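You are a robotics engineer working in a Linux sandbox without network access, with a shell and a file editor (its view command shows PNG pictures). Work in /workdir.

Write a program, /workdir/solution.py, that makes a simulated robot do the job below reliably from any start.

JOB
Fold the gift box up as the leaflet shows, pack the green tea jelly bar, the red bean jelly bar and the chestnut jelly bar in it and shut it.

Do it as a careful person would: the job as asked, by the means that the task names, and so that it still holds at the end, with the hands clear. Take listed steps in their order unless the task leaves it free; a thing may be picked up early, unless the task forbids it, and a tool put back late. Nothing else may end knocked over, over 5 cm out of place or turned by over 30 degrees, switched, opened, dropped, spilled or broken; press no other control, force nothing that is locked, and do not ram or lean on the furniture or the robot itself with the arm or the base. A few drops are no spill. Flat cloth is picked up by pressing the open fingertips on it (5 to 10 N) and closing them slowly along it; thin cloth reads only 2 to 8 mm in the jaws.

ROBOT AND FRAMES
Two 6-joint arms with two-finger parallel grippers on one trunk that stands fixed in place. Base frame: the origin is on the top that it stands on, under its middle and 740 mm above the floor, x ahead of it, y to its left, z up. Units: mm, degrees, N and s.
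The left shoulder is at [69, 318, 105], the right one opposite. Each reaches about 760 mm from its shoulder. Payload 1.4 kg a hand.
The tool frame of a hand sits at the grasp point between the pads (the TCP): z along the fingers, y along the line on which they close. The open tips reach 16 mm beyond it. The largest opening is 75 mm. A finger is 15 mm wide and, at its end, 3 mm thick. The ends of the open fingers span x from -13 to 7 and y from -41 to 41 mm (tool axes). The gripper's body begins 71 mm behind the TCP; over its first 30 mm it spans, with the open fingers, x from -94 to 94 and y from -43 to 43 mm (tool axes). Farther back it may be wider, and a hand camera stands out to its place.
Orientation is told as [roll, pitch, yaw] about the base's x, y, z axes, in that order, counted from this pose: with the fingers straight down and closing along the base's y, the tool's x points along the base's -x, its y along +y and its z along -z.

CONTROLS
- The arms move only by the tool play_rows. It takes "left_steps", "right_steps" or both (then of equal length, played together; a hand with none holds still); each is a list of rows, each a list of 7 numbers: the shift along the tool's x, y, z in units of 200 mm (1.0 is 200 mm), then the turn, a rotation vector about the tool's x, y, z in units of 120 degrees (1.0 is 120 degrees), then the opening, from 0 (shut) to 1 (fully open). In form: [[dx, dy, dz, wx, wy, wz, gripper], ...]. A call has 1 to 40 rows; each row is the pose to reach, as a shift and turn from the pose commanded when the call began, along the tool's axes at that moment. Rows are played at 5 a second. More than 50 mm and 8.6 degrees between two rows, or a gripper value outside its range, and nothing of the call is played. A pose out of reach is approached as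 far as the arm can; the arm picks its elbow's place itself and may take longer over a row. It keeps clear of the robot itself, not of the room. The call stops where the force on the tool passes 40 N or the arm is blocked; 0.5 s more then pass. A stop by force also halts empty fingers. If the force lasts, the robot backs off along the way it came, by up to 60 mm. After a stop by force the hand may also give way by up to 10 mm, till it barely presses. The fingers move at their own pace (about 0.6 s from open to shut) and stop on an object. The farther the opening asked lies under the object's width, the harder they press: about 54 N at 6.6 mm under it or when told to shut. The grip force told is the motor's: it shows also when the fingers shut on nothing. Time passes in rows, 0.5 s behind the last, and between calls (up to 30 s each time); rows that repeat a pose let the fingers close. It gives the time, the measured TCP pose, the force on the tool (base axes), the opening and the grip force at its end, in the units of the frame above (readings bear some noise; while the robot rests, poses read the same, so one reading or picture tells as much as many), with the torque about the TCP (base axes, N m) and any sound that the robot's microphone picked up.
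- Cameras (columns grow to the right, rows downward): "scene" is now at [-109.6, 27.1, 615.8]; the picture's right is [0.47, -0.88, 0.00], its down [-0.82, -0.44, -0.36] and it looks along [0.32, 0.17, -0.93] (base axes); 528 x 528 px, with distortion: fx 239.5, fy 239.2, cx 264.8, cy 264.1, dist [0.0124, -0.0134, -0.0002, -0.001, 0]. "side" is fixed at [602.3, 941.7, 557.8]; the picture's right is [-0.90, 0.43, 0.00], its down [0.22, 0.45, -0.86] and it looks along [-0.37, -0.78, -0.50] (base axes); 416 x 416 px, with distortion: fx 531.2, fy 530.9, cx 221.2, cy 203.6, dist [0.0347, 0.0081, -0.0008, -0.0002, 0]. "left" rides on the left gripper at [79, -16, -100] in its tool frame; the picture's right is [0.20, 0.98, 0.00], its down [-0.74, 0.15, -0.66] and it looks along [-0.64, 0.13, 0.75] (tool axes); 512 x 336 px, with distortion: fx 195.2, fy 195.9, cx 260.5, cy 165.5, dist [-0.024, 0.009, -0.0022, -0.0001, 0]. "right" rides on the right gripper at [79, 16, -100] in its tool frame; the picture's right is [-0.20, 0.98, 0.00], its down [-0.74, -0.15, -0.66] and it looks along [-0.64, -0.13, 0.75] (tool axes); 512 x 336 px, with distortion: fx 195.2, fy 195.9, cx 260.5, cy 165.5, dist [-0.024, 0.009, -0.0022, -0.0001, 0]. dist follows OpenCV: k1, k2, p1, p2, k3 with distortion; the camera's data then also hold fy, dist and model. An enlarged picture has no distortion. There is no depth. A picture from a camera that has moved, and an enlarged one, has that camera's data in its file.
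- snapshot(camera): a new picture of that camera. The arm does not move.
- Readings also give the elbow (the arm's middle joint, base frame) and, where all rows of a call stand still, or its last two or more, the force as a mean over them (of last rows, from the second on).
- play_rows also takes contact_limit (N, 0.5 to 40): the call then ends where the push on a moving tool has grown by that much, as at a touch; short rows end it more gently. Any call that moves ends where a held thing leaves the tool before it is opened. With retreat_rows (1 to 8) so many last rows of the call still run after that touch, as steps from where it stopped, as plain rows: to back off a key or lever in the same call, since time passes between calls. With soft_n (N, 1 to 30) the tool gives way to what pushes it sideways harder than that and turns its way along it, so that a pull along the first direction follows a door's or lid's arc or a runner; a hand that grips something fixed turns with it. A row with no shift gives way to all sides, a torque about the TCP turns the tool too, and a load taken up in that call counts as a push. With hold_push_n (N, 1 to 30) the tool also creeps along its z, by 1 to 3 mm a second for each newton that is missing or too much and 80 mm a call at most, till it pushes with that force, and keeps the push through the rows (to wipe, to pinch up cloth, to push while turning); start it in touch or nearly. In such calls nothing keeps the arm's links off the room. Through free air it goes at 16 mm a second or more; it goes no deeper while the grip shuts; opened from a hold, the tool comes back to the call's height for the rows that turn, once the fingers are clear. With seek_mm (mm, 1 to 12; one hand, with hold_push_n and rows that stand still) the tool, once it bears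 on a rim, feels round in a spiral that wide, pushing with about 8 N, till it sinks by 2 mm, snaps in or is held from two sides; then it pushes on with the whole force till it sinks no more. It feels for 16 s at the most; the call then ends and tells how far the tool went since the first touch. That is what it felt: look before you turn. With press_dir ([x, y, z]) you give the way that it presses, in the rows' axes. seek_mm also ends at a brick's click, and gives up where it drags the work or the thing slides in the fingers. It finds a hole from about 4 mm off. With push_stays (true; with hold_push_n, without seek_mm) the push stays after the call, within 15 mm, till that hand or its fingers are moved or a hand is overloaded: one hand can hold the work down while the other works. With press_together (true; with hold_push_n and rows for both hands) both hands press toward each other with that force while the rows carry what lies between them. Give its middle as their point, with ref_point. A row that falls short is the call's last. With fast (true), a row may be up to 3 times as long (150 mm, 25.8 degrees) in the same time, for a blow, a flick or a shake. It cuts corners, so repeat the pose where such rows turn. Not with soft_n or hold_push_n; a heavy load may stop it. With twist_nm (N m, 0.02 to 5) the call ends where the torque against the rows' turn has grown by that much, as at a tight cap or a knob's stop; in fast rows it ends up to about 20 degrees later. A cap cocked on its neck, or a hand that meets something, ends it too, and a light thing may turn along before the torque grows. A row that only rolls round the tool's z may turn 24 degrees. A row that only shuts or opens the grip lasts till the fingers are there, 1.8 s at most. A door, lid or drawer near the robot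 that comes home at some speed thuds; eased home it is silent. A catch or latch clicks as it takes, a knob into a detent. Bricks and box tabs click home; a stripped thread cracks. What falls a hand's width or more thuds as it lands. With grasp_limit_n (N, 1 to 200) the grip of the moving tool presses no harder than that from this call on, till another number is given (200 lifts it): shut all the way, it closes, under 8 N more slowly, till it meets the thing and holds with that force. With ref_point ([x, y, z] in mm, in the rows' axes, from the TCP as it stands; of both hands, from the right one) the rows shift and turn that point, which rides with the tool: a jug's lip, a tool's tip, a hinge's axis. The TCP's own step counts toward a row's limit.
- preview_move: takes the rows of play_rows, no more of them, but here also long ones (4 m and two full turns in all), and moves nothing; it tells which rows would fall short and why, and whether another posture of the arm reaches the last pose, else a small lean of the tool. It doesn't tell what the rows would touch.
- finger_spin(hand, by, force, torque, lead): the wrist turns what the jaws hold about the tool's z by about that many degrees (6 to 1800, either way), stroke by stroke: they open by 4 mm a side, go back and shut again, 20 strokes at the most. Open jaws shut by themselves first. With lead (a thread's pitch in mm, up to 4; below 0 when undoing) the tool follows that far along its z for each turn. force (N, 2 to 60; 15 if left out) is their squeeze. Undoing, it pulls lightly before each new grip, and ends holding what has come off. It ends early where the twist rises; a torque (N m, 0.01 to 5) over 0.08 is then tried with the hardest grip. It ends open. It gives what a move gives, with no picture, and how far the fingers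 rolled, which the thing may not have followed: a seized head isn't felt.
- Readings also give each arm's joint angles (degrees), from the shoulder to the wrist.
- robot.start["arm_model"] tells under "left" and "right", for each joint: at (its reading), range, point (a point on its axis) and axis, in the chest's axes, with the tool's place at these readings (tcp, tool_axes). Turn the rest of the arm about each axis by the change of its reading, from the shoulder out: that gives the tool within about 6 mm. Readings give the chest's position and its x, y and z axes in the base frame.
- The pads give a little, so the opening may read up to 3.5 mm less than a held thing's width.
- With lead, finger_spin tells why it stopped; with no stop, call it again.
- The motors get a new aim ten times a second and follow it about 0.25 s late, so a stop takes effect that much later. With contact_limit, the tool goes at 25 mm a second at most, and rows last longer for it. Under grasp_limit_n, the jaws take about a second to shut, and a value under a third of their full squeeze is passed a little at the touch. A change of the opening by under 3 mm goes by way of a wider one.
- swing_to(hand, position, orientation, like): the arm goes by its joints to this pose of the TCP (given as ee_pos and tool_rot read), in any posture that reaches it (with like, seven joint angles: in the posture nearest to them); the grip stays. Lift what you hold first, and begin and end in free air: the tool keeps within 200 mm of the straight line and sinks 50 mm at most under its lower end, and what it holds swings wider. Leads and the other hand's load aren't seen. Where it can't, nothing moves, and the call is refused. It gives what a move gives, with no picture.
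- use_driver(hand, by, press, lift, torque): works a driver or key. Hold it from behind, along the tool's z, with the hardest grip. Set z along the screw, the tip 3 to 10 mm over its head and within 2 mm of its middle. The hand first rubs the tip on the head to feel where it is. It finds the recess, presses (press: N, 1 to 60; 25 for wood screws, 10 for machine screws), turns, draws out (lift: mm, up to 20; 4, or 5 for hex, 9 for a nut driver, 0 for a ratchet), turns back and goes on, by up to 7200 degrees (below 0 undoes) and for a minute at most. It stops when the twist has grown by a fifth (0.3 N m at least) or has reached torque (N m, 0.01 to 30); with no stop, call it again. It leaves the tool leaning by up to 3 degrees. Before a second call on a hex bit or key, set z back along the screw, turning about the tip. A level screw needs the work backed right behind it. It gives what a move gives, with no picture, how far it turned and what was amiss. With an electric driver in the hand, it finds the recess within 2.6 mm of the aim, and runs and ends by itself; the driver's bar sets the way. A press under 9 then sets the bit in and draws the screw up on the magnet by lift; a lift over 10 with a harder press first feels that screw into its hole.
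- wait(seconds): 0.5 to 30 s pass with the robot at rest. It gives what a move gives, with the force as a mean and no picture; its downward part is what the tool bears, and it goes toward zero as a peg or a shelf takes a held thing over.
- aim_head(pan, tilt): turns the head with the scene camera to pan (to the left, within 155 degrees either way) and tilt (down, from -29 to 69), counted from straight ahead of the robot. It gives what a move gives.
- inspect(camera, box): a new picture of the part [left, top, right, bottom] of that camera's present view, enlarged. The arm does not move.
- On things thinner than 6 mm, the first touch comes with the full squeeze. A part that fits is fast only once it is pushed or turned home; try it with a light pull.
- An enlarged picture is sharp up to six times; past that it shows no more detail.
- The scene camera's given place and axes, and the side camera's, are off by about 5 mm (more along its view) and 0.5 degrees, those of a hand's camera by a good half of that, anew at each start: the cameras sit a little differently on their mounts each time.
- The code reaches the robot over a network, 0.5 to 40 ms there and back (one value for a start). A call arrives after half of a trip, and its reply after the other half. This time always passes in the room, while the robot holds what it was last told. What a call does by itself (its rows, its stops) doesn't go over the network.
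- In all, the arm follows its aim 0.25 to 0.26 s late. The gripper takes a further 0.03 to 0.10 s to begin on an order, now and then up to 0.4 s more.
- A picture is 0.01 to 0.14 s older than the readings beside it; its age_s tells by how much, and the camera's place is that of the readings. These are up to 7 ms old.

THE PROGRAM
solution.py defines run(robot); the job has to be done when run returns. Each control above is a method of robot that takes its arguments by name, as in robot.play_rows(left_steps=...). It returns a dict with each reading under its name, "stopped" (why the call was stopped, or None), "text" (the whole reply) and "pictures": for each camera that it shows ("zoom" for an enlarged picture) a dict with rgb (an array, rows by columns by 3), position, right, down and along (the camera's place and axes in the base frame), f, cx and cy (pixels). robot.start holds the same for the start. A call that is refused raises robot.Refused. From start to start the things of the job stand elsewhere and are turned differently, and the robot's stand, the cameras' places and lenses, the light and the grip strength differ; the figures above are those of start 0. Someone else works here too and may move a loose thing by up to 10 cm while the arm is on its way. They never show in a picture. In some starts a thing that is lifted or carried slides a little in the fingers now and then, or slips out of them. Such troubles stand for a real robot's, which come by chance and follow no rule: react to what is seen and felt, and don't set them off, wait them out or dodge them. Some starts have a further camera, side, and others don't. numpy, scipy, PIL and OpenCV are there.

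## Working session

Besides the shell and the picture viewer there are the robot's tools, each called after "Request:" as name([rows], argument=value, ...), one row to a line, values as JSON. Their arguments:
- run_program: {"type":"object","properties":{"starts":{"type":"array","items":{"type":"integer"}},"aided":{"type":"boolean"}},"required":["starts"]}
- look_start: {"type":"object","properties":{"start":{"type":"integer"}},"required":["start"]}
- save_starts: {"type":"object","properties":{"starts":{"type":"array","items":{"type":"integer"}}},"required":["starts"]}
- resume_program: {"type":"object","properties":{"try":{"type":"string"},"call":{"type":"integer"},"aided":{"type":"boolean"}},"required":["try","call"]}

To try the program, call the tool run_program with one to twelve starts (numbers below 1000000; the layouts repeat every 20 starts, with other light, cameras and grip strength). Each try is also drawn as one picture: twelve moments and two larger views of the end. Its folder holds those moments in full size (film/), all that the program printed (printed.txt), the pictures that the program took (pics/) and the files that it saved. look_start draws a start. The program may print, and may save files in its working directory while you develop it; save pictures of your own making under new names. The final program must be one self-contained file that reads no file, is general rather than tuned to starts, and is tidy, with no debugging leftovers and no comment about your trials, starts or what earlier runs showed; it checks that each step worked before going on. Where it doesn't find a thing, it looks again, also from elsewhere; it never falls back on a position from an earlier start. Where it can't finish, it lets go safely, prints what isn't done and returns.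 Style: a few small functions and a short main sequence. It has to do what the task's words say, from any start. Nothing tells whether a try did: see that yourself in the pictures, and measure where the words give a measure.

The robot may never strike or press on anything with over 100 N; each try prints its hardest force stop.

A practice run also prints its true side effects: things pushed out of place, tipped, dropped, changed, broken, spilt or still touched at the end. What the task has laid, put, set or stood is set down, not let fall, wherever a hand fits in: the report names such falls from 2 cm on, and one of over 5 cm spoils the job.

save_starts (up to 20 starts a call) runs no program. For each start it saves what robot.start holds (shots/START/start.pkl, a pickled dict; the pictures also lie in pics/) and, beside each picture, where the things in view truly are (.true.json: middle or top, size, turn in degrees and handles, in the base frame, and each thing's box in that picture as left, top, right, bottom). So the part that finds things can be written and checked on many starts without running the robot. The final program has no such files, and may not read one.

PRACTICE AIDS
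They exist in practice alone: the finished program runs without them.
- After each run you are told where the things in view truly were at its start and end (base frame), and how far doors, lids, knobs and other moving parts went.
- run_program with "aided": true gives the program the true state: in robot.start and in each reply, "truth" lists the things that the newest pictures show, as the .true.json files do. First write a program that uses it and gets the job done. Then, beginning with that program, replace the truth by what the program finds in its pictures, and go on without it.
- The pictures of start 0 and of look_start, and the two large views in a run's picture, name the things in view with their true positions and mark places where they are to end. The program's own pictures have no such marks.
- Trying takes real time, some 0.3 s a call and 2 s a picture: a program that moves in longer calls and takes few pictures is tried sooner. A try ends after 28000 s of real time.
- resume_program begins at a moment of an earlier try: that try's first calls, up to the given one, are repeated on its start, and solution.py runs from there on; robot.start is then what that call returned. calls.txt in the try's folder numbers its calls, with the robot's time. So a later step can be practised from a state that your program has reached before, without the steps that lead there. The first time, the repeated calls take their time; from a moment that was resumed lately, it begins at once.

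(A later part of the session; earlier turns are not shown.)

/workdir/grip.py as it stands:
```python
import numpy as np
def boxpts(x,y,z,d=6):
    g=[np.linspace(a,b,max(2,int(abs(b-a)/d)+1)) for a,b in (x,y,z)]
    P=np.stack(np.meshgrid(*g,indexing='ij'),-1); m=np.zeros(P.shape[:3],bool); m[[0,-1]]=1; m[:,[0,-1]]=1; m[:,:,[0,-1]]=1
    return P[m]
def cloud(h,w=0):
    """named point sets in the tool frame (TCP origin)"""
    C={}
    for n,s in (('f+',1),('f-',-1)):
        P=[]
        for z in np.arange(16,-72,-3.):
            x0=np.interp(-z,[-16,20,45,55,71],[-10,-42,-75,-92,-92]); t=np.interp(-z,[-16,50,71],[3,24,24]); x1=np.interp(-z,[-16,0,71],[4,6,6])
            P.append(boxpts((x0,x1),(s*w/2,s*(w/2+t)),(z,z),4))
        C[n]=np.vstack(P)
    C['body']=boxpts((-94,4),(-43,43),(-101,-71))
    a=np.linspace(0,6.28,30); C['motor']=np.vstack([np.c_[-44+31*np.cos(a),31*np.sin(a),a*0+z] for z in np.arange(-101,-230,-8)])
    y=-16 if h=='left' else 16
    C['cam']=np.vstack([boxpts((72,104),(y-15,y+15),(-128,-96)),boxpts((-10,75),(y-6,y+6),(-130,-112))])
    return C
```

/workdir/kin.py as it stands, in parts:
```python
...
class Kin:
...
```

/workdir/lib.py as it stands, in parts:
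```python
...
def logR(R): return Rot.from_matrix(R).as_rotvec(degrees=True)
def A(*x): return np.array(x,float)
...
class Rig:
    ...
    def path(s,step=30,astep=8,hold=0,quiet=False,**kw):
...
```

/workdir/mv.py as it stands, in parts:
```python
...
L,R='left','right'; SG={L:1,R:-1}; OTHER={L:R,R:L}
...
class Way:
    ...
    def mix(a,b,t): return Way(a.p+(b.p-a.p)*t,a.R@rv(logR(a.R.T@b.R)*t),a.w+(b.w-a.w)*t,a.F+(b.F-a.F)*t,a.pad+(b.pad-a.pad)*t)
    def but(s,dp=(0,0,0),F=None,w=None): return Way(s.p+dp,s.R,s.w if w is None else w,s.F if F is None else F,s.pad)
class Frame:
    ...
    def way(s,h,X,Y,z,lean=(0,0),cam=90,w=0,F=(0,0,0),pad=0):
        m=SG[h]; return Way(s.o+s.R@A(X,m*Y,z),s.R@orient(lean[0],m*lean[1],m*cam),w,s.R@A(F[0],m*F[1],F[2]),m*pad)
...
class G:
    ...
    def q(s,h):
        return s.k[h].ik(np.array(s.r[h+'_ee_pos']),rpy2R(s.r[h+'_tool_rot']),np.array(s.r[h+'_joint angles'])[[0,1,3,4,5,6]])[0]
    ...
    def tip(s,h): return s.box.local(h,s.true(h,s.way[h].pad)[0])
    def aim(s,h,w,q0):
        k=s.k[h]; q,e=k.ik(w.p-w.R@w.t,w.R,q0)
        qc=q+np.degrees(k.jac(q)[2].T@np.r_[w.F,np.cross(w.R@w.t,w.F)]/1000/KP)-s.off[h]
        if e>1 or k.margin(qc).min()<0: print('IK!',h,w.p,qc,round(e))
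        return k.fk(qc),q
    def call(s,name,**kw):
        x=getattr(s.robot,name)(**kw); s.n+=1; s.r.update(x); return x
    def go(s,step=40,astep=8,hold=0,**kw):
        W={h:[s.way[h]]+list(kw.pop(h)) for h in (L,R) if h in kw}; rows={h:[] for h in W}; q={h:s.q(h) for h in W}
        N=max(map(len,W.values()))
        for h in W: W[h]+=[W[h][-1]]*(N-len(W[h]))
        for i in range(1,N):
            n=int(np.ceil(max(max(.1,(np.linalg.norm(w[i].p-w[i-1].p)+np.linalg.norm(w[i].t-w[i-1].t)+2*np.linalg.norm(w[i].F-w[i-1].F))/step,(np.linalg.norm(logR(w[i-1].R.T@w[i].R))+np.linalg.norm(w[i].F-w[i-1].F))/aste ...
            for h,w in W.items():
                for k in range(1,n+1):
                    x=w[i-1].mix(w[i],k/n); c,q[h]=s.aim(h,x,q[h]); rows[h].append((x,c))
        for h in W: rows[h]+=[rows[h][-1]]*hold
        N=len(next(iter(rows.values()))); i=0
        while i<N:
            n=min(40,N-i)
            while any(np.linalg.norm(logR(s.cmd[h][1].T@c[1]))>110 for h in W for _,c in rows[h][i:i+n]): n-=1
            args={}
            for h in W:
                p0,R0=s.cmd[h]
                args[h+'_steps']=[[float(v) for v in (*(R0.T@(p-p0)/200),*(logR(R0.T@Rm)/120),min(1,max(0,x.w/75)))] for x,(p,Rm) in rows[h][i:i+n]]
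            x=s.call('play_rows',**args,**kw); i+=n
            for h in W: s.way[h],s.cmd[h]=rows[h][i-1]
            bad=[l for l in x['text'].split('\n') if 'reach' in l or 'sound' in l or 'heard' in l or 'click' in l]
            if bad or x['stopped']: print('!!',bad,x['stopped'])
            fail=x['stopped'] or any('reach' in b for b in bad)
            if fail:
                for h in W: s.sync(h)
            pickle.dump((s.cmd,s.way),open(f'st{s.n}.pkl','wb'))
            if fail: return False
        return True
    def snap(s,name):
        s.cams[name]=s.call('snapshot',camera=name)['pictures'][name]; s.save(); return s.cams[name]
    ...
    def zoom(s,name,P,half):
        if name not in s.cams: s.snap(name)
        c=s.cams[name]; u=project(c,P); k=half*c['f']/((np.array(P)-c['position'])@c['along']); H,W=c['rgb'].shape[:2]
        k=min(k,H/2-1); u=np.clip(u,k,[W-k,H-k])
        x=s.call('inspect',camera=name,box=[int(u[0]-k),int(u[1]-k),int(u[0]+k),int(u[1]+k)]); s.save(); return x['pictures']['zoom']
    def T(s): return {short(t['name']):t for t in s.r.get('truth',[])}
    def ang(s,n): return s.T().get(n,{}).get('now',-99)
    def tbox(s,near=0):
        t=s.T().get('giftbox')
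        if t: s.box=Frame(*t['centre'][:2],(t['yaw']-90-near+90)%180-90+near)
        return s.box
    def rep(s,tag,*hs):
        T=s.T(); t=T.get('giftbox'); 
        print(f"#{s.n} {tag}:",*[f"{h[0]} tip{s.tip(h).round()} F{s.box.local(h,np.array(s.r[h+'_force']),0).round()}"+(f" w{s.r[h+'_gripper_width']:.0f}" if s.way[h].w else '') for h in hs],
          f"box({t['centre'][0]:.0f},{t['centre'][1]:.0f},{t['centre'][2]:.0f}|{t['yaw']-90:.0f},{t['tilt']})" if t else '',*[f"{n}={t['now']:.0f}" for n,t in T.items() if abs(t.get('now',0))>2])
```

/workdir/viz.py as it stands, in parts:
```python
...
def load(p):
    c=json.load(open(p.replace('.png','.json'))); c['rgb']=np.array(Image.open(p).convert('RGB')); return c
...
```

```bash
cd /workdir; cat > t3.py <<'E'
import pickle,re,numpy as np
from mv import *; from grip import cloud
from scipy.spatial import cKDTree
D=pickle.load(open('runs/020_start0/probe.pkl','rb'))
st=pickle.load(open('/workdir/shots/0/start.pkl','rb')); K={h:Kin(st,h) for h in (L,R)}
C={h:cloud(h) for h in (L,R)}
def world(h,w): return {n:(P-w.t)@w.R.T+w.p for n,P in C[h].items()}
res=[]
for i,(wl,wr,t) in enumerate(D):
    m=re.search(r'left hand would fall short: row (\d+).*?\(row \d+: ([^;]*); short by ([\d.]+)',t)
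    if not m: print(i,'none',t[:60]); continue
    k=int(m[1])-1; why=m[2]
    if k==0: continue
    a=wl[k].mix(wl[k-1],min(1,float(m[3])/5)); Wl=world(L,a)
    if 'other' in why:
        Wr=world(R,wr[0]); best=min((cKDTree(P).query(Q)[0].min(),n,n2) for n,P in Wl.items() for n2,Q in Wr.items())
        res.append((best,np.linalg.norm(a.p-wr[0].p)))
    elif 'body' in why:
        best=min((np.hypot(P[:,0],P[:,1]).min().round(),n,P[np.hypot(P[:,0],P[:,1]).argmin()].round().tolist()) for n,P in Wl.items()); print('pole',a.p.round(),best)
for b,d in sorted(res): print(f'{b[0]:.0f} {b[1]} {b[2]} tip{d:.0f}',end=' | ')
E
python3 t3.py
```

```text
4 none every row is in reach
12 none every row is in reach
15 none every row is in reach
16 none every row is in reach
20 none every row is in reach
23 none every row is in reach
24 none every row is in reach
28 none every row is in reach
30 none every row is in reach
31 none every row is in reach
33 none every row is in reach
42 none every row is in reach
49 none every row is in reach
52 none every row is in reach
53 none every row is in reach
54 none every row is in reach
59 none every row is in reach
61 none every row is in reach
63 none every row is in reach
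64 none every row is in reach
65 none right hand would fall short: row 1 (row 1: the arm would mee
70 none every row is in reach
71 none every row is in reach
72 none every row is in reach
76 none every row is in reach
81 none every row is in reach
82 none every row is in reach
88 none every row is in reach
93 none every row is in reach
95 none every row is in reach
96 none every row is in reach
98 none every row is in reach
106 none right hand would fall short: row 1, 2 (row 1: the arm would 
109 none every row is in reach
pole [64. 62. 83.] (np.float64(2.0), 'body', [-0.0, -2.0, 171.0])
pole [110.  92.  66.] (np.float64(68.0), 'body', [48.0, 48.0, 175.0])
pole [  64. -100.   43.] (np.float64(2.0), 'motor', [2.0, -1.0, 232.0])
pole [93. 12. 42.] (np.float64(2.0), 'motor', [-1.0, -2.0, 190.0])
114 none every row is in reach
pole [100. -90.  62.] (np.float64(2.0), 'motor', [0.0, 2.0, 268.0])
pole [125.  90.  88.] (np.float64(104.0), 'body', [77.0, 71.0, 211.0])
117 none every row is in reach
118 none every row is in reach
pole [55.  1. 47.] (np.float64(52.0), 'f-', [52.0, 4.0, 48.0])
120 none every row is in reach
121 none every row is in reach
pole [ 49. 114.  41.] (np.float64(66.0), 'body', [0.0, 66.0, 145.0])
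123 none every row is in reach
124 none every row is in reach
125 none every row is in reach
pole [ 98. -96.  86.] (np.float64(2.0), 'motor', [2.0, -0.0, 196.0])
127 none every row is in reach
pole [ 58. -29.  44.] (np.float64(35.0), 'body', [35.0, 3.0, 160.0])
129 none every row is in reach
130 none every row is in reach
pole [ 99. 116.  48.] (np.float64(64.0), 'body', [44.0, 46.0, 147.0])
pole [125. -60.  73.] (np.float64(1.0), 'motor', [-1.0, -0.0, 208.0])
133 none every row is in reach
134 none every row is in reach
pole [114. 116.  59.] (np.float64(50.0), 'body', [23.0, 44.0, 152.0])
136 none every row is in reach
pole [43. -7. 57.] (np.float64(37.0), 'f+', [36.0, -4.0, 59.0])
pole [85.  7. 60.] (np.float64(1.0), 'cam', [-1.0, 1.0, 173.0])
pole [174. -91.  51.] (np.float64(23.0), 'cam', [22.0, 6.0, 78.0])
pole [ 89. -71.  56.] (np.float64(5.0), 'motor', [4.0, 3.0, 191.0])
141 none every row is in reach
pole [60. 55. 58.] (np.float64(18.0), 'cam', [-1.0, 18.0, 207.0])
143 none every row is in reach
144 none every row is in reach
pole [ 45. -12.  59.] (np.float64(1.0), 'body', [-1.0, -0.0, 167.0])
146 none every row is in reach
147 none every row is in reach
148 none every row is in reach
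pole [154. 105.  61.] (np.float64(145.0), 'body', [95.0, 109.0, 180.0])
0 f- f+ tip16 | 0 f+ f+ tip86 | 0 body f+ tip81 | 0 body f+ tip107 | 0 f+ f- tip24 | 0 body f- tip64 | 0 f- f+ tip30 | 0 f- f- tip78 | 0 f+ f+ tip86 | 0 f- f- tip25 | 0 f- body tip61 | 0 body f+ tip38 | 0 f+ body tip97 | 0 body f- tip45 | 0 f+ body tip41 | 0 body f- tip39 | 0 body body tip140 | 0 body f+ tip43 | 0 body f- tip37 | 1 body f+ tip130 | 1 body body tip19 | 1 body cam tip58 | 1 f+ f+ tip58 | 1 body f- tip120 | 1 body f- tip56 | 1 body body tip73 | 1 body body tip100 | 1 body f+ tip65 | 1 body body tip48 | 1 body body tip119 | 1 body f- tip163 | 1 body body tip38 | 1 body f+ tip106 | 1 body body tip62 | 2 body f+ tip56 | 2 body cam tip40 | 2 body f+ tip85 | 2 body body tip86 | 2 body body tip53 | 3 body cam tip76 | 5 body body tip78 | 7 f- body tip140 | 8 body body tip142 | 13 body f+ tip145 | 13 body body tip47 | 17 body body tip179 | 18 body f- tip135 | 19 body body tip176 | 21 body body tip121 | 22 body body tip170 | 24 body body tip160 | 34 motor body tip170 | 37 body body tip172 | 44 body body tip187 | 45 body f+ tip103 | 
```

```bash
cd /workdir; cat > t3.py <<'E'
import pickle,re,numpy as np
from mv import *
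from scipy.optimize import least_squares
D=pickle.load(open('runs/020_start0/probe.pkl','rb'))
B=[];N=[]
for i,(wl,wr,t) in enumerate(D[:110]):
    m=re.search(r'left hand would fall short: row (\d+).*?\(row \d+: ([^;]*); short by ([\d.]+)',t)
    if not m:
        if 'every' in t: N.append((wl,wr[0]))
        continue
    k=int(m[1])-1
    if k and 'other' in m[2]: B.append((wl[k].mix(wl[k-1],min(1,float(m[3])/5)),wr[0]))
def seg(w,a,b): return (np.linspace(a,b,25)-w.t)@w.R.T+w.p
def dist(x,a,b):
    P,Q=[seg(w,A(x[0],0,x[1]),A(x[2],0,x[3])) for w in (a,b)]
    return np.linalg.norm(P[:,None]-Q,axis=2).min()-x[4]
for x0 in ([-44,-50,-44,-150,100],[0,0,-44,-150,100],[-44,-70,-44,-100,140]):
    r=least_squares(lambda x:[dist(x,a,b) for a,b in B],x0,loss='soft_l1'); print(r.x,np.sort(r.fun).round())
    print(np.sort([min(dist(r.x,a,b) for a in wl) for wl,b in N]).round())
E
python3 t3.py
```

```text
[  24.1 -114.8  -68.3 -159.4  104.7] [-27. -27. -17. -14. -14. -13. -13. -12. -11. -11. -10. -10.  -9.  -8.  -8.  -7.  -5.  -5.  -4.  -4.  -3.  -3.  -3.  -2.  -2.  -1.  -0.   0.   0.   1.   1.   2.   2.   3.   3.   5.   6.   6.   7.
   7.   8.   8.  11.  11.  11.  13.  13.  16.  17.  20.  25.  25.  33.  38.  39.]
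[-17. -10. -10.   1.   6.   8.  12.  16.  20.  23.  24.  27.  29.  29.  31.  37.  38.  39.  41.  42.  44.  44.  53.  58.  62.  66.  69.  70.  71.  75.  82.  93.]
[  24.1 -114.8  -68.3 -159.4  104.7] [-27. -27. -17. -14. -14. -13. -13. -12. -11. -11. -10. -10.  -9.  -8.  -8.  -7.  -5.  -5.  -4.  -4.  -3.  -3.  -3.  -2.  -2.  -1.  -0.   0.   0.   1.   1.   2.   2.   3.   3.   5.   6.   6.   7.
   7.   8.   8.  11.  11.  11.  13.  13.  16.  17.  20.  25.  25.  33.  38.  39.]
[-17. -10. -10.   1.   6.   8.  12.  16.  20.  23.  24.  27.  29.  29.  31.  37.  38.  39.  41.  42.  44.  44.  53.  58.  62.  66.  70.  70.  71.  75.  82.  93.]
[  81.5 -103.2  -72.7 -158.    97.9] [-32. -24. -20. -16. -13. -13. -12. -11. -10. -10.  -9.  -9.  -8.  -8.  -7.  -5.  -5.  -4.  -4.  -2.  -2.  -2.  -1.  -1.  -1.  -1.  -0.  -0.  -0.   1.   1.   1.   1.   4.   5.   6.   7.   7.   8.
   8.   9.  10.  11.  13.  14.  14.  14.  16.  20.  22.  23.  27.  28.  32.  40.]
[-21. -13.  -5.   4.   7.   8.  10.  11.  11.  16.  17.  23.  26.  26.  26.  31.  31.  33.  37.  41.  46.  47.  59.  59.  65.  66.  66.  71.  71.  77.  84. 103.]
```

```bash
cd /workdir
cat > steps.py <<'E'
from mv import *
def cs(a): return np.cos(np.radians(a)),np.sin(np.radians(a))
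def hold(g,h,X,Y,N=20,lean=(-15,25),cam=90,Fxy=(0,0),via=True):
    W=lambda z,F=(0,0,0): g.box.way(h,X,Y,z,lean,cam,F=F)
    if via: g.go(**{h:[W(70),W(8)]})
    g.go(**{h:[W(0),W(-1,(*Fxy,-N))]},step=8,hold=1)
def release(g,h,up=70):
    w=g.way[h]; g.go(**{h:[w.but(F=(0,0,0)),w.but((0,0,8),F=(0,0,0))]},step=8); g.go(**{h:[g.way[h].but((0,0,up-8))]})
def front(g):
    B=g.tbox(); hold(g,R,-30,0,Fxy=(2,0)); g.rep('hold',R)
    W=lambda X,z,F=(0,0,0),lx=6,w=45,Y=22,ly=0: B.way(L,X,Y,z,(lx,ly),90,w,F,1)
    g.go(left=[W(114,50),W(114,6)]); g.go(left=[W(114,-2,(0,0,-2))],step=5,hold=1); g.rep('table',L)
    z0=g.tip(L)[2]
    g.go(left=[W(107.5,z0,(-7,0,-2))],step=5,hold=1); g.rep('edge',L)
    X0=g.tip(L)[0]-51.5
    def edge(a,N): c,s=cs(a); return W(X0+51.5*c,z0+51.5*s,(-N,0,1.5),6+a/6)
    for aa in ([(8,7),(16,7)],[(25,7),(35,5.5),(45,4)]):
        g.go(left=[edge(*a) for a in aa],step=4); g.rep('lift',L)
    if g.ang('front')<25: return
    def face(a,N=3.5,r=40): c,s=cs(a); return W(X0+r*c,z0+2+r*s,(-N*s,0,N*c),20,np.interp(a,[90,120],[30,10]),ly=np.interp(a,[70,110],[0,20]))
    g.go(left=[W(X0+26,z0+37,(-3.5,0,1),16,40),W(X0+9,z0+38,(-3.5,0,0),20,35,ly=5),face(90),face(105),face(120)],step=8); g.rep('face',L,R)
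    release(g,R,25); g.go(right=[B.way(R,-30,40,90,(-15,25)),B.way(R,0,170,90,(0,15))]); g.rep('free',L); g.zoom('side',B.o,170)
    for a,N in ((135,4),(145,6),(150,9),(155,12),(158,16),(160,20)):
        g.go(left=[face(a,N,45)],step=8,hold=1); g.rep(f'press{a}',L)
        if g.ang('front')>155: break
    g.zoom('side',B.o,170)
    g.go(left=[face(150,3,45),face(130,2,45),face(110,1,45),face(90,0,45),W(90,45,lx=20,w=10,ly=20)],step=12); g.rep('rest',L)
    g.zoom('side',B.o,170); g.rep('rest')
E
cat > solution.py <<'E'
import sys; sys.path.insert(0,'/workdir')
from steps import *
def run(robot):
    g=G(robot); O=Frame(0,0,0)
    g.call('aim_head',pan=0,tilt=69); g.snap('scene')
    g.go(left=[O.way(L,300,450,100,cam=170),O.way(L,300,250,100,cam=150),O.way(L,205,98,60,(0,10),120),O.way(L,205,98,5,(0,10),120)])
    g.go(left=[O.way(L,205,98,-2,(0,10),120,F=(0,0,-6))],step=6,hold=1)
    f=(0,-2.7,-6)
    g.go(left=[O.way(L,205,98,-2,(0,10),120,F=f),O.way(L,205,-10,-2,(0,10),120,F=f),O.way(L,205,-10,-2,(0,10),120,F=(0,0,-6))],step=12); g.rep('drag',L)
    release(g,L,40); g.go(left=[O.way(L,320,120,70)],right=[O.way(R,250,150,80,(0,15),110)])
    front(g)
E
```

```text
(no output)
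```

Request:
run_program(starts=[0], aided=true)

```text
start 0: the program ran to its end; ended at 27 s after 15 calls; force stops 0; side effects: gift is still touched; picture: runs/021_start0/film.png
truly, at the start (base frame, mm): gift box middle [205.0, 98.0, 1.0], turned 85.0 degrees; green tea jelly bar middle [217.0, 413.0, 13.0], turned 3.0 degrees; gift box inside top [201.0, 98.0, 2.0], turned 85.0 degrees; red bean jelly bar middle [217.0, 485.0, 13.0], turned -4.0 degrees; chestnut jelly bar middle [217.0, 557.0, 13.0], turned 2.0 degrees; sweets tray middle [217.0, 485.0, 6.0], turned 0.0 degrees; gift box left front ear middle [275.0, -26.0, 1.0], turned to -0.0 degrees (shut 90.0, open 0.0); gift box left inner wall middle [190.0, -80.0, 1.0], turned to 0.0 degrees (shut 90.0, open 0.0); gift box left wall top middle [192.0, -52.0, 1.0], turned to 0.0 degrees (shut 90.0, open 0.0); gift box left outer wall middle [195.0, -24.0, 1.0], turned to -0.0 degrees (shut 90.0, open 0.0); gift box right inner wall middle [221.0, 275.0, 1.0], turned to 0.0 degrees (shut 90.0, open 0.0); gift box right wall top middle [218.0, 248.0, 1.0], turned to 0.0 degrees (shut 90.0, open 0.0); gift box left back ear middle [115.0, -13.0, 1.0], turned to 0.0 degrees (shut 90.0, open 0.0); gift box front wall middle [287.0, 91.0, 1.0], turned to 0.0 degrees (shut 90.0, open 0.0); gift box right outer wall middle [216.0, 219.0, 1.0], turned to 0.0 degrees (shut 90.0, open 0.0); gift box right back ear middle [135.0, 222.0, 1.0], turned to 0.0 degrees (shut 90.0, open 0.0)
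truly, at the end (base frame, mm): gift box middle [206.0, 22.0, 1.0], turned 82.0 degrees; green tea jelly bar middle [217.0, 413.0, 13.0], turned 3.0 degrees; gift box inside top [202.0, 22.0, 2.0], turned 82.0 degrees; red bean jelly bar middle [217.0, 485.0, 13.0], turned -4.0 degrees; chestnut jelly bar middle [217.0, 557.0, 13.0], turned 2.0 degrees; gift box back wall middle [124.0, 33.0, 1.0], turned to 0.1 degrees (shut 90.0, open 0.0); gift box front wall middle [287.0, 10.0, 1.0], turned to 0.5 degrees (shut 90.0, open 0.0); gift box right front ear middle [302.0, 127.0, 1.0], turned to 0.0 degrees (shut 90.0, open 0.0); gift box left outer wall middle [188.0, -99.0, 1.0], turned to 0.0 degrees (shut 90.0, open 0.0); gift box right outer wall middle [223.0, 142.0, 1.0], turned to 0.1 degrees (shut 90.0, open 0.0); gift box left back ear middle [109.0, -84.0, 1.0], turned to 0.0 degrees (shut 90.0, open 0.0); gift box lid middle [45.0, 45.0, 1.0], turned to -0.1 degrees (shut 90.0, open 0.0); gift box right back ear middle [143.0, 150.0, 1.0], turned to 0.2 degrees (shut 90.0, open 0.0); gift box right wall top middle [227.0, 170.0, 1.0], turned to 0.0 degrees (shut 90.0, open 0.0); gift box left wall top middle [184.0, -127.0, 1.0], turned to -0.0 degrees (shut 90.0, open 0.0); gift box left front ear middle [269.0, -107.0, 1.0], turned to 0.0 degrees (shut 90.0, open 0.0)
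truly, parts that move: gift box left front ear turns from 90 (shut) to 0 (open) degrees: -0 at the start, -0 to -0 on the way, 0 at the end; gift box left inner wall turns from 90 (shut) to 0 (open) degrees: 0 at the start, 0 to 0 on the way, -0 at the end; gift box left wall top turns from 90 (shut) to 0 (open) degrees: 0 at the start, 0 to 0 on the way, -0 at the end; gift box left outer wall turns from 90 (shut) to 0 (open) degrees: -0 at the start, -0 to -0 on the way, 0 at the end; gift box right inner wall turns from 90 (shut) to 0 (open) degrees: 0 at the start, 0 to 0 on the way, 0 at the end; gift box right wall top turns from 90 (shut) to 0 (open) degrees: 0 at the start, 0 to 0 on the way, 0 at the end; gift box left back ear turns from 90 (shut) to 0 (open) degrees: 0 at the start, 0 to 0 on the way, 0 at the end; gift box front wall turns from 90 (shut) to 0 (open) degrees: 0 at the start, 0 to 0.6 on the way, 0.5 at the end
#5 drag: l tip[203.   8.  -1.] F[ 2. -1.  8.] box(206,22,1|-8,0)
#10 hold: r tip[-34.   4.  -1.] F[-3.  0. 22.] box(206,22,1|-8,0)
#12 table: l tip[112.  23.  -4.] F[ 1. -0.  2.] w44 box(206,22,1|-8,0)
#13 edge: l tip[102.  22.  -4.] F[ 6. -1.  3.] w45 box(206,22,1|-8,0)
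#14 lift: l tip[56. 36. 11.] F[-1.  0. -0.] w44 box(206,22,1|-8,0)
#15 lift: l tip[59. 29. 35.] F[-1. -0. -0.] w44 box(206,22,1|-8,0)
```

```bash
cd /workdir; cat > solution.py <<'E'
import sys; sys.path.insert(0,'/workdir')
from steps import *
def run(robot):
    g=G(robot,at=('021',10)); g.call('inspect',camera='scene',box=[200,120,300,220]); B=g.box=Frame(206,22,-8); out=[]
    for name,w,cam,pad,tilts in (('pad',75,90,1,(2,5,10)),('shut',0,90,0,(-8,-2,4,10)),('edge',0,175,0,(-6,-2,3))):
        for lx in tilts:
            s=f'{name} {lx}:'
            for N,st in ((5,4),(9,4),(9,12)):
                off={'pad':0,'shut':3,'edge':7}[name]
                W=lambda X,z,F=(0,0,0): B.way(L,X+off,25,z,(lx,0),cam,w,F,pad)
                g.go(left=[W(115,15),W(115,2)]); g.go(left=[W(115,-3,(0,0,-2)),W(107.5,-3,(-N,0,-2))],step=6,hold=1); p=g.tip(L)
                g.go(left=[W(106,p[2]+10,(-N,0,0))],step=st); s+=f'  [{p[0]-off:.0f},{p[2]:.1f}] {g.ang("front"):.0f}'
                g.go(left=[W(110,12),W(120,12)],step=15)
            print(s,'rest',g.ang('front'))
E
```

```text
(no output)
```

Request:
resume_program(try="021_start0", call=10, aided=true)

```text
start 0: the program ran to its end; ended at 178 s after 121 calls; force stops 0; side effects: gift is still touched; picture: runs/022_start0/film.png
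truly, at the start (base frame, mm): gift box middle [205.0, 98.0, 1.0], turned 85.0 degrees; green tea jelly bar middle [217.0, 413.0, 13.0], turned 3.0 degrees; gift box inside top [201.0, 98.0, 2.0], turned 85.0 degrees; red bean jelly bar middle [217.0, 485.0, 13.0], turned -4.0 degrees; chestnut jelly bar middle [217.0, 557.0, 13.0], turned 2.0 degrees; sweets tray middle [217.0, 485.0, 6.0], turned 0.0 degrees; gift box left front ear middle [275.0, -26.0, 1.0], turned to -0.0 degrees (shut 90.0, open 0.0); gift box left inner wall middle [190.0, -80.0, 1.0], turned to 0.0 degrees (shut 90.0, open 0.0); gift box left wall top middle [192.0, -52.0, 1.0], turned to 0.0 degrees (shut 90.0, open 0.0); gift box left outer wall middle [195.0, -24.0, 1.0], turned to -0.0 degrees (shut 90.0, open 0.0); gift box right inner wall middle [221.0, 275.0, 1.0], turned to 0.0 degrees (shut 90.0, open 0.0); gift box right wall top middle [218.0, 248.0, 1.0], turned to 0.0 degrees (shut 90.0, open 0.0); gift box left back ear middle [115.0, -13.0, 1.0], turned to 0.0 degrees (shut 90.0, open 0.0); gift box front wall middle [287.0, 91.0, 1.0], turned to 0.0 degrees (shut 90.0, open 0.0); gift box right outer wall middle [216.0, 219.0, 1.0], turned to 0.0 degrees (shut 90.0, open 0.0); gift box right back ear middle [135.0, 222.0, 1.0], turned to 0.0 degrees (shut 90.0, open 0.0)
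truly, at the end (base frame, mm): gift box middle [205.0, 23.0, 1.0], turned 83.0 degrees; green tea jelly bar middle [217.0, 413.0, 13.0], turned 3.0 degrees; gift box inside top [201.0, 23.0, 2.0], turned 83.0 degrees; red bean jelly bar middle [217.0, 485.0, 13.0], turned -4.0 degrees; chestnut jelly bar middle [217.0, 557.0, 13.0], turned 2.0 degrees; gift box back wall middle [123.0, 33.0, 1.0], turned to 0.0 degrees (shut 90.0, open 0.0); gift box front wall middle [286.0, 12.0, 2.0], turned to 1.1 degrees (shut 90.0, open 0.0); gift box right front ear middle [300.0, 129.0, 1.0], turned to 0.0 degrees (shut 90.0, open 0.0); gift box left outer wall middle [189.0, -98.0, 1.0], turned to 0.1 degrees (shut 90.0, open 0.0); gift box left back ear middle [110.0, -84.0, 1.0], turned to 0.0 degrees (shut 90.0, open 0.0); gift box lid middle [43.0, 44.0, 1.0], turned to -0.0 degrees (shut 90.0, open 0.0); gift box right outer wall middle [220.0, 144.0, 1.0], turned to 0.0 degrees (shut 90.0, open 0.0); gift box right back ear middle [140.0, 150.0, 1.0], turned to 0.2 degrees (shut 90.0, open 0.0); gift box left wall top middle [185.0, -126.0, 1.0], turned to -0.0 degrees (shut 90.0, open 0.0); gift box left front ear middle [269.0, -105.0, 1.0], turned to -0.0 degrees (shut 90.0, open 0.0); gift box right wall top middle [224.0, 172.0, 1.0], turned to -0.0 degrees (shut 90.0, open 0.0)
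truly, parts that move: gift box left front ear turns from 90 (shut) to 0 (open) degrees: -0 at the start, -0 to -0 on the way, -0 at the end; gift box left inner wall turns from 90 (shut) to 0 (open) degrees: 0 at the start, 0 to 0 on the way, -0 at the end; gift box left wall top turns from 90 (shut) to 0 (open) degrees: 0 at the start, 0 to 0 on the way, -0 at the end; gift box left outer wall turns from 90 (shut) to 0 (open) degrees: -0 at the start, -0 to 0.1 on the way, 0.1 at the end; gift box right inner wall turns from 90 (shut) to 0 (open) degrees: 0 at the start, 0 to 0 on the way, 0 at the end; gift box right wall top turns from 90 (shut) to 0 (open) degrees: 0 at the start, 0 to 0 on the way, -0 at the end; gift box left back ear turns from 90 (shut) to 0 (open) degrees: 0 at the start, 0 to 0 on the way, 0 at the end; gift box front wall turns from 90 (shut) to 0 (open) degrees: 0 at the start, 0 to 5.4 on the way, 1.1 at the end
pad 2:  [102,-4.8] 1  [101,-4.7] 4  [101,-4.6] 4 rest 0.5
pad 5:  [102,-4.5] 4  [101,-4.4] 4  [101,-4.4] 4 rest 0.4
pad 10:  [102,-3.7] 1  [101,-3.8] 5  [101,-4.2] 4 rest 0.7
shut -8:  [102,-4.2] 5  [101,-4.6] 5  [101,-4.4] 5 rest 0.5
shut -2:  [102,-4.4] 4  [101,-4.5] 4  [101,-4.4] 4 rest 1.0
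shut 4:  [101,-4.0] 4  [100,-4.0] 5  [100,-4.4] 5 rest 0.6
shut 10:  [101,-3.4] 4  [100,-3.6] 5  [100,-3.7] 4 rest 0.9
edge -6:  [105,-3.6] 4  [104,-3.4] 5  [103,-3.8] 4 rest 0.2
edge -2:  [104,-4.0] 4  [103,-3.9] 5  [103,-4.1] 5 rest 0.6
edge 3:  [104,-4.1] 1  [102,-3.6] 5  [102,-3.9] 1 rest 1.1
```

```bash
cd /workdir
python3 - <<'E'
s=open('steps.py').read()
i=s.index('def front')
s=s[:i]+'''def front(g):
    B=g.tbox()
    W=lambda X,z,F=(0,0,0),lx=2,Y=22,ly=0: B.way(L,X+3,Y,z,(lx,ly),90,0,F)
    g.go(left=[W(114,50),W(114,4)]); g.go(left=[W(114,-3,(0,0,-2))],step=5,hold=1); g.rep('table',L)
    z0=g.tip(L)[2]
    g.go(left=[W(105,z0,(-9,0,-2))],step=6,hold=1); g.rep('edge',L)
    X0=g.tip(L)[0]-3-50.5
    def edge(a,N): c,s=cs(a); return W(X0+51*c,z0+51*s-1,(-N,0,0),2+a/4)
    for aa in ([(8,9),(16,9)],[(25,8),(35,6.5),(45,5)]):
        g.go(left=[edge(*a) for a in aa],step=5); g.rep('lift',L)
    if g.ang('front')<25: return
    def face(a,N=3.5,r=40): c,s=cs(a); return W(X0+r*c,z0+2+r*s,(-N*s,0,N*c),np.interp(a,[90,135],[22,10]),ly=np.interp(a,[70,110],[0,20]))
    g.go(left=[W(X0+26,z0+38,(-4,0,0),18),W(X0+9,z0+39,(-3.5,0,0),22,ly=5),face(90),face(105),face(120)],step=8); g.rep('face',L,R)
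    release(g,R,25); g.go(right=[B.way(R,-30,40,90,(-15,25)),B.way(R,0,170,90,(0,15))]); g.rep('free',L); g.zoom('side',B.o,170)
    for a,N in ((135,4),(145,6),(150,9),(155,12),(158,16),(160,20)):
        g.go(left=[face(a,N,45)],step=8,hold=1); g.rep(f'press{a}',L)
        if g.ang('front')>155: break
    g.zoom('side',B.o,170)
    g.go(left=[face(150,3,45),face(130,2,45),face(110,1,45),face(90,0,45),W(90,45,lx=20,ly=20)],step=12); g.rep('rest',L)
    g.zoom('side',B.o,170); g.rep('rest')
'''
open('steps.py','w').write(s)
E
cat > solution.py <<'E'
import sys; sys.path.insert(0,'/workdir')
from steps import *
def run(robot):
    g=G(robot,at=('021',10)); g.call('inspect',camera='scene',box=[200,120,300,220]); front(g)
E
```

```text
(no output)
```

Request:
resume_program(try="021_start0", call=10, aided=true)

```text
start 0: the program ran to its end; ended at 27 s after 6 calls; force stops 0; side effects: gift is still touched; picture: runs/023_start0/film.png
truly, at the start (base frame, mm): gift box middle [205.0, 98.0, 1.0], turned 85.0 degrees; green tea jelly bar middle [217.0, 413.0, 13.0], turned 3.0 degrees; gift box inside top [201.0, 98.0, 2.0], turned 85.0 degrees; red bean jelly bar middle [217.0, 485.0, 13.0], turned -4.0 degrees; chestnut jelly bar middle [217.0, 557.0, 13.0], turned 2.0 degrees; sweets tray middle [217.0, 485.0, 6.0], turned 0.0 degrees; gift box left front ear middle [275.0, -26.0, 1.0], turned to -0.0 degrees (shut 90.0, open 0.0); gift box left inner wall middle [190.0, -80.0, 1.0], turned to 0.0 degrees (shut 90.0, open 0.0); gift box left wall top middle [192.0, -52.0, 1.0], turned to 0.0 degrees (shut 90.0, open 0.0); gift box left outer wall middle [195.0, -24.0, 1.0], turned to -0.0 degrees (shut 90.0, open 0.0); gift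 box right inner wall middle [221.0, 275.0, 1.0], turned to 0.0 degrees (shut 90.0, open 0.0); gift box right wall top middle [218.0, 248.0, 1.0], turned to 0.0 degrees (shut 90.0, open 0.0); gift box left back ear middle [115.0, -13.0, 1.0], turned to 0.0 degrees (shut 90.0, open 0.0); gift box front wall middle [287.0, 91.0, 1.0], turned to 0.0 degrees (shut 90.0, open 0.0); gift box right outer wall middle [216.0, 219.0, 1.0], turned to 0.0 degrees (shut 90.0, open 0.0); gift box right back ear middle [135.0, 222.0, 1.0], turned to 0.0 degrees (shut 90.0, open 0.0)
truly, at the end (base frame, mm): gift box middle [206.0, 22.0, 1.0], turned 82.0 degrees; green tea jelly bar middle [217.0, 413.0, 13.0], turned 3.0 degrees; gift box inside top [202.0, 22.0, 2.0], turned 82.0 degrees; red bean jelly bar middle [217.0, 485.0, 13.0], turned -4.0 degrees; chestnut jelly bar middle [217.0, 557.0, 13.0], turned 2.0 degrees; gift box back wall middle [124.0, 33.0, 1.0], turned to 0.1 degrees (shut 90.0, open 0.0); gift box front wall middle [287.0, 10.0, 1.0], turned to -0.0 degrees (shut 90.0, open 0.0); gift box right front ear middle [302.0, 127.0, 1.0], turned to 0.0 degrees (shut 90.0, open 0.0); gift box left outer wall middle [188.0, -99.0, 1.0], turned to 0.0 degrees (shut 90.0, open 0.0); gift box left back ear middle [109.0, -84.0, 1.0], turned to 0.0 degrees (shut 90.0, open 0.0); gift box right outer wall middle [223.0, 142.0, 1.0], turned to 0.1 degrees (shut 90.0, open 0.0); gift box lid middle [44.0, 45.0, 1.0], turned to -0.1 degrees (shut 90.0, open 0.0); gift box right back ear middle [143.0, 150.0, 1.0], turned to 0.2 degrees (shut 90.0, open 0.0); gift box left wall top middle [184.0, -127.0, 1.0], turned to -0.0 degrees (shut 90.0, open 0.0); gift box right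 wall top middle [227.0, 170.0, 1.0], turned to 0.0 degrees (shut 90.0, open 0.0); gift box left front ear middle [269.0, -106.0, 1.0], turned to 0.0 degrees (shut 90.0, open 0.0)
truly, parts that move: gift box left front ear turns from 90 (shut) to 0 (open) degrees: -0 at the start, -0 to -0 on the way, 0 at the end; gift box left inner wall turns from 90 (shut) to 0 (open) degrees: 0 at the start, 0 to 0 on the way, 0 at the end; gift box left wall top turns from 90 (shut) to 0 (open) degrees: 0 at the start, 0 to 0 on the way, -0 at the end; gift box left outer wall turns from 90 (shut) to 0 (open) degrees: -0 at the start, -0 to -0 on the way, 0 at the end; gift box right inner wall turns from 90 (shut) to 0 (open) degrees: 0 at the start, 0 to 0 on the way, 0 at the end; gift box right wall top turns from 90 (shut) to 0 (open) degrees: 0 at the start, 0 to 0 on the way, 0 at the end; gift box left back ear turns from 90 (shut) to 0 (open) degrees: 0 at the start, 0 to 0 on the way, 0 at the end; gift box front wall turns from 90 (shut) to 0 (open) degrees: 0 at the start, 0 to 13.7 on the way, -0 at the end
#13 table: l tip[117.  23.  -4.] F[ 1. -1.  3.] box(206,22,1|-8,0)
#14 edge: l tip[104.  22.  -5.] F[8. 1. 2.] box(206,22,1|-8,0)
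#15 lift: l tip[102.  22.   8.] F[ 6.  1. -1.] box(206,22,1|-8,0) front=14
#16 lift: l tip[57. 28. 36.] F[-1.  1.  0.] box(206,22,1|-8,0)
```

```bash
cd /workdir; cat > solution.py <<'E'
import sys; sys.path.insert(0,'/workdir')
from steps import *
def run(robot):
    g=G(robot,at=('021',10)); g.call('inspect',camera='scene',box=[200,120,300,220]); B=g.box=Frame(206,22,-8); out=[]
    g.go(right=[g.way[R].but(F=(3,0,-28))],step=8)
    for name,w,cam,pad,tilts in (('shut',0,90,0,((-6,-6),(2,2),(2,16),(10,10))),('pad',75,90,1,((3,3),(3,15))),('edge',0,175,0,((-3,-3),(-3,8)))):
        for lx,l2 in tilts:
            for N in (8,13):
                off={'pad':0,'shut':3,'edge':5}[name]
                W=lambda X,z,F=(0,0,0),lx=lx: B.way(L,X+off,25,z,(lx,0),cam,w,F,pad)
                g.go(left=[W(113,15),W(113,2),W(113,-3,(0,0,-3)),W(107.5,-3,(-3,0,-3)),W(103,-4,(-N,0,-2))],step=10,hold=1); p=g.tip(L); s=f'{name} {lx}>{l2} N{N} a0={g.ang("front"):.1f}:'
                g.go(left=[W(p[0]-off-1,p[2]+13,(-N,0,0),l2)],step=9)
                for i in range(4):
                    a=g.ang('front'); s+=f' {a:.1f}/{g.tip(L)[2]-p[2]:.1f}'
                    if a<4 or i==3: break
                    g.call('wait',seconds=1)
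                g.go(left=[W(108,15),W(120,15)],step=20)
                print(s)
E
```

```text
(no output)
```

Request:
resume_program(try="021_start0", call=10, aided=true)

```text
start 0: the program crashed; ended at 38 s after 14 calls; force stops 0; side effects: gift is still touched; gift front is still touched; picture: runs/024_start0/film.png
truly, at the start (base frame, mm): gift box middle [205.0, 98.0, 1.0], turned 85.0 degrees; green tea jelly bar middle [217.0, 413.0, 13.0], turned 3.0 degrees; gift box inside top [201.0, 98.0, 2.0], turned 85.0 degrees; red bean jelly bar middle [217.0, 485.0, 13.0], turned -4.0 degrees; chestnut jelly bar middle [217.0, 557.0, 13.0], turned 2.0 degrees; sweets tray middle [217.0, 485.0, 6.0], turned 0.0 degrees; gift box left front ear middle [275.0, -26.0, 1.0], turned to -0.0 degrees (shut 90.0, open 0.0); gift box left inner wall middle [190.0, -80.0, 1.0], turned to 0.0 degrees (shut 90.0, open 0.0); gift box left wall top middle [192.0, -52.0, 1.0], turned to 0.0 degrees (shut 90.0, open 0.0); gift box left outer wall middle [195.0, -24.0, 1.0], turned to -0.0 degrees (shut 90.0, open 0.0); gift box right inner wall middle [221.0, 275.0, 1.0], turned to 0.0 degrees (shut 90.0, open 0.0); gift box right wall top middle [218.0, 248.0, 1.0], turned to 0.0 degrees (shut 90.0, open 0.0); gift box left back ear middle [115.0, -13.0, 1.0], turned to 0.0 degrees (shut 90.0, open 0.0); gift box front wall middle [287.0, 91.0, 1.0], turned to 0.0 degrees (shut 90.0, open 0.0); gift box right outer wall middle [216.0, 219.0, 1.0], turned to 0.0 degrees (shut 90.0, open 0.0); gift box right back ear middle [135.0, 222.0, 1.0], turned to 0.0 degrees (shut 90.0, open 0.0)
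truly, at the end (base frame, mm): gift box middle [205.0, 22.0, 1.0], turned 82.0 degrees; green tea jelly bar middle [217.0, 413.0, 13.0], turned 3.0 degrees; gift box inside top [201.0, 22.0, 2.0], turned 82.0 degrees; red bean jelly bar middle [217.0, 485.0, 13.0], turned -4.0 degrees; chestnut jelly bar middle [217.0, 557.0, 13.0], turned 2.0 degrees; gift box front wall middle [286.0, 10.0, 6.0], turned to 11.1 degrees (shut 90.0, open 0.0); gift box back wall middle [124.0, 33.0, 1.0], turned to 0.1 degrees (shut 90.0, open 0.0); gift box right front ear middle [301.0, 127.0, 6.0], turned to 0.0 degrees (shut 90.0, open 0.0); gift box left outer wall middle [188.0, -99.0, 1.0], turned to 0.0 degrees (shut 90.0, open 0.0); gift box left back ear middle [109.0, -84.0, 1.0], turned to 0.0 degrees (shut 90.0, open 0.0); gift box lid middle [44.0, 44.0, 1.0], turned to -0.1 degrees (shut 90.0, open 0.0); gift box right outer wall middle [222.0, 142.0, 1.0], turned to 0.0 degrees (shut 90.0, open 0.0); gift box right back ear middle [142.0, 150.0, 1.0], turned to 0.2 degrees (shut 90.0, open 0.0); gift box left wall top middle [184.0, -127.0, 1.0], turned to -0.0 degrees (shut 90.0, open 0.0); gift box left front ear middle [268.0, -106.0, 6.0], turned to 0.0 degrees (shut 90.0, open 0.0); gift box right wall top middle [226.0, 171.0, 1.0], turned to 0.0 degrees (shut 90.0, open 0.0)
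truly, parts that move: gift box left front ear turns from 90 (shut) to 0 (open) degrees: -0 at the start, -0 to -0 on the way, 0 at the end; gift box left inner wall turns from 90 (shut) to 0 (open) degrees: 0 at the start, 0 to 0 on the way, 0 at the end; gift box left wall top turns from 90 (shut) to 0 (open) degrees: 0 at the start, 0 to 0 on the way, -0 at the end; gift box left outer wall turns from 90 (shut) to 0 (open) degrees: -0 at the start, -0 to -0 on the way, 0 at the end; gift box right inner wall turns from 90 (shut) to 0 (open) degrees: 0 at the start, 0 to 0 on the way, 0 at the end; gift box right wall top turns from 90 (shut) to 0 (open) degrees: 0 at the start, 0 to 0 on the way, 0 at the end; gift box left back ear turns from 90 (shut) to 0 (open) degrees: 0 at the start, 0 to 0 on the way, 0 at the end; gift box front wall turns from 90 (shut) to 0 (open) degrees: 0 at the start, 0 to 11.1 on the way, 11.1 at the end
shut -6>-6 N8 a0=0.1: 8.3/7.8 8.4/7.7 8.4/7.8 8.4/7.8
Traceback (most recent call last):
  File "solution.py", line 17, in run
    g.go(left=[W(108,15),W(120,15)],step=20)
    ~~~~^^^^^^^^^^^^^^^^^^^^^^^^^^^^^^^^^^^^
  File "/workdir/mv.py", line 60, in go
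    x=s.call('play_rows',**args,**kw); i+=n
  File "/workdir/mv.py", line 41, in call
    x=getattr(s.robot,name)(**kw); s.n+=1; s.r.update(x); return x
Refused: row 1 steps farther than a row can; nothing moved
```

```bash
cd /workdir; python3 - <<'E'
s=open('mv.py').read()
old=s[s.index("        for i in range(1,N):\n            n=int(np.ceil"):s.index("        for h in W: rows[h]+=[rows[h][-1]]*hold")]
new='''        for i in range(1,N):
            ends={h:(rows[h][-1][1] if rows[h] else s.cmd[h],s.aim(h,w[i],q[h])[0]) for h,w in W.items()}
            n=int(np.ceil(max(max(.1,(np.linalg.norm(w[i].p-w[i-1].p)+np.linalg.norm(w[i].t-w[i-1].t)+2*np.linalg.norm(w[i].F-w[i-1].F))/step,abs(w[i].w-w[i-1].w)/step,np.linalg.norm(ends[h][1][0]-ends[h][0][0])/45,np.linalg.norm(logR(ends[h][0][1].T@ends[h][1][1]))/min(astep,7.5)) for h,w in W.items())))
            while True:
                seg={h:[(x,s.aim(h,x,q[h])) for x in (w[i-1].mix(w[i],k/n) for k in range(1,n+1))] for h,w in W.items()}
                cc={h:[ends[h][0]]+[c for _,(c,_) in seg[h]] for h in W}
                if all(np.linalg.norm(a[0]-b[0])<49 and np.linalg.norm(logR(a[1].T@b[1]))<8.4 for h in W for a,b in zip(cc[h],cc[h][1:])): break
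                n+=1
                if n>60: raise RuntimeError('jump')
            for h in W: rows[h]+=[(x,c) for x,(c,_) in seg[h]]; q[h]=seg[h][-1][1][1]
'''
s=s.replace(old,new)
open('mv.py','w').write(s)
E
cat > solution.py <<'E'
import sys; sys.path.insert(0,'/workdir')
from steps import *
def run(robot):
    g=G(robot,at=('021',10)); g.call('inspect',camera='scene',box=[200,120,300,220]); B=g.box=Frame(206,22,-8); out=[]
    g.go(right=[g.way[R].but(F=(3,0,-28))],step=8)
    for name,w,cam,pad,tilts in (('shut',0,90,0,((-6,-6),(2,2),(2,16),(10,10))),('pad',75,90,1,((3,3),(3,15))),('edge',0,175,0,((-3,-3),(-3,8)))):
        for lx,l2 in tilts:
            for N in (6,10):
                off={'pad':0,'shut':3,'edge':5}[name]
                W=lambda X,z,F=(0,0,0),lx=lx: B.way(L,X+off,25,z,(lx,0),cam,w,F,pad)
                g.go(left=[W(113,15),W(113,2),W(113,-3,(0,0,-3)),W(107.5,-3,(-3,0,-3)),W(103,-4,(-N,0,-2))],step=10,hold=1); p=g.tip(L); s=f'{name} {lx}>{l2} N{N} a0={g.ang("front"):.1f}:'
                for dz in (11,15,19):
                    g.go(left=[W(p[0]-off-dz*dz/100,p[2]+dz,(-N,0,0),l2)],step=9)
                    a=g.ang('front'); s+=f' {a:.1f}/{g.tip(L)[2]-p[2]:.1f}/F{g.r["left_force"][0]:.0f},{g.r["left_force"][2]:.0f}'
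                    if a<4: break
                g.go(left=[W(108,20),W(120,20)],step=20)
                if g.ang('front')>1.5: g.go(left=[W(95,20),W(95,-3,(0,0,-6)),W(95,20)],step=12)
                print(s)
E
```

```text
(no output)
```

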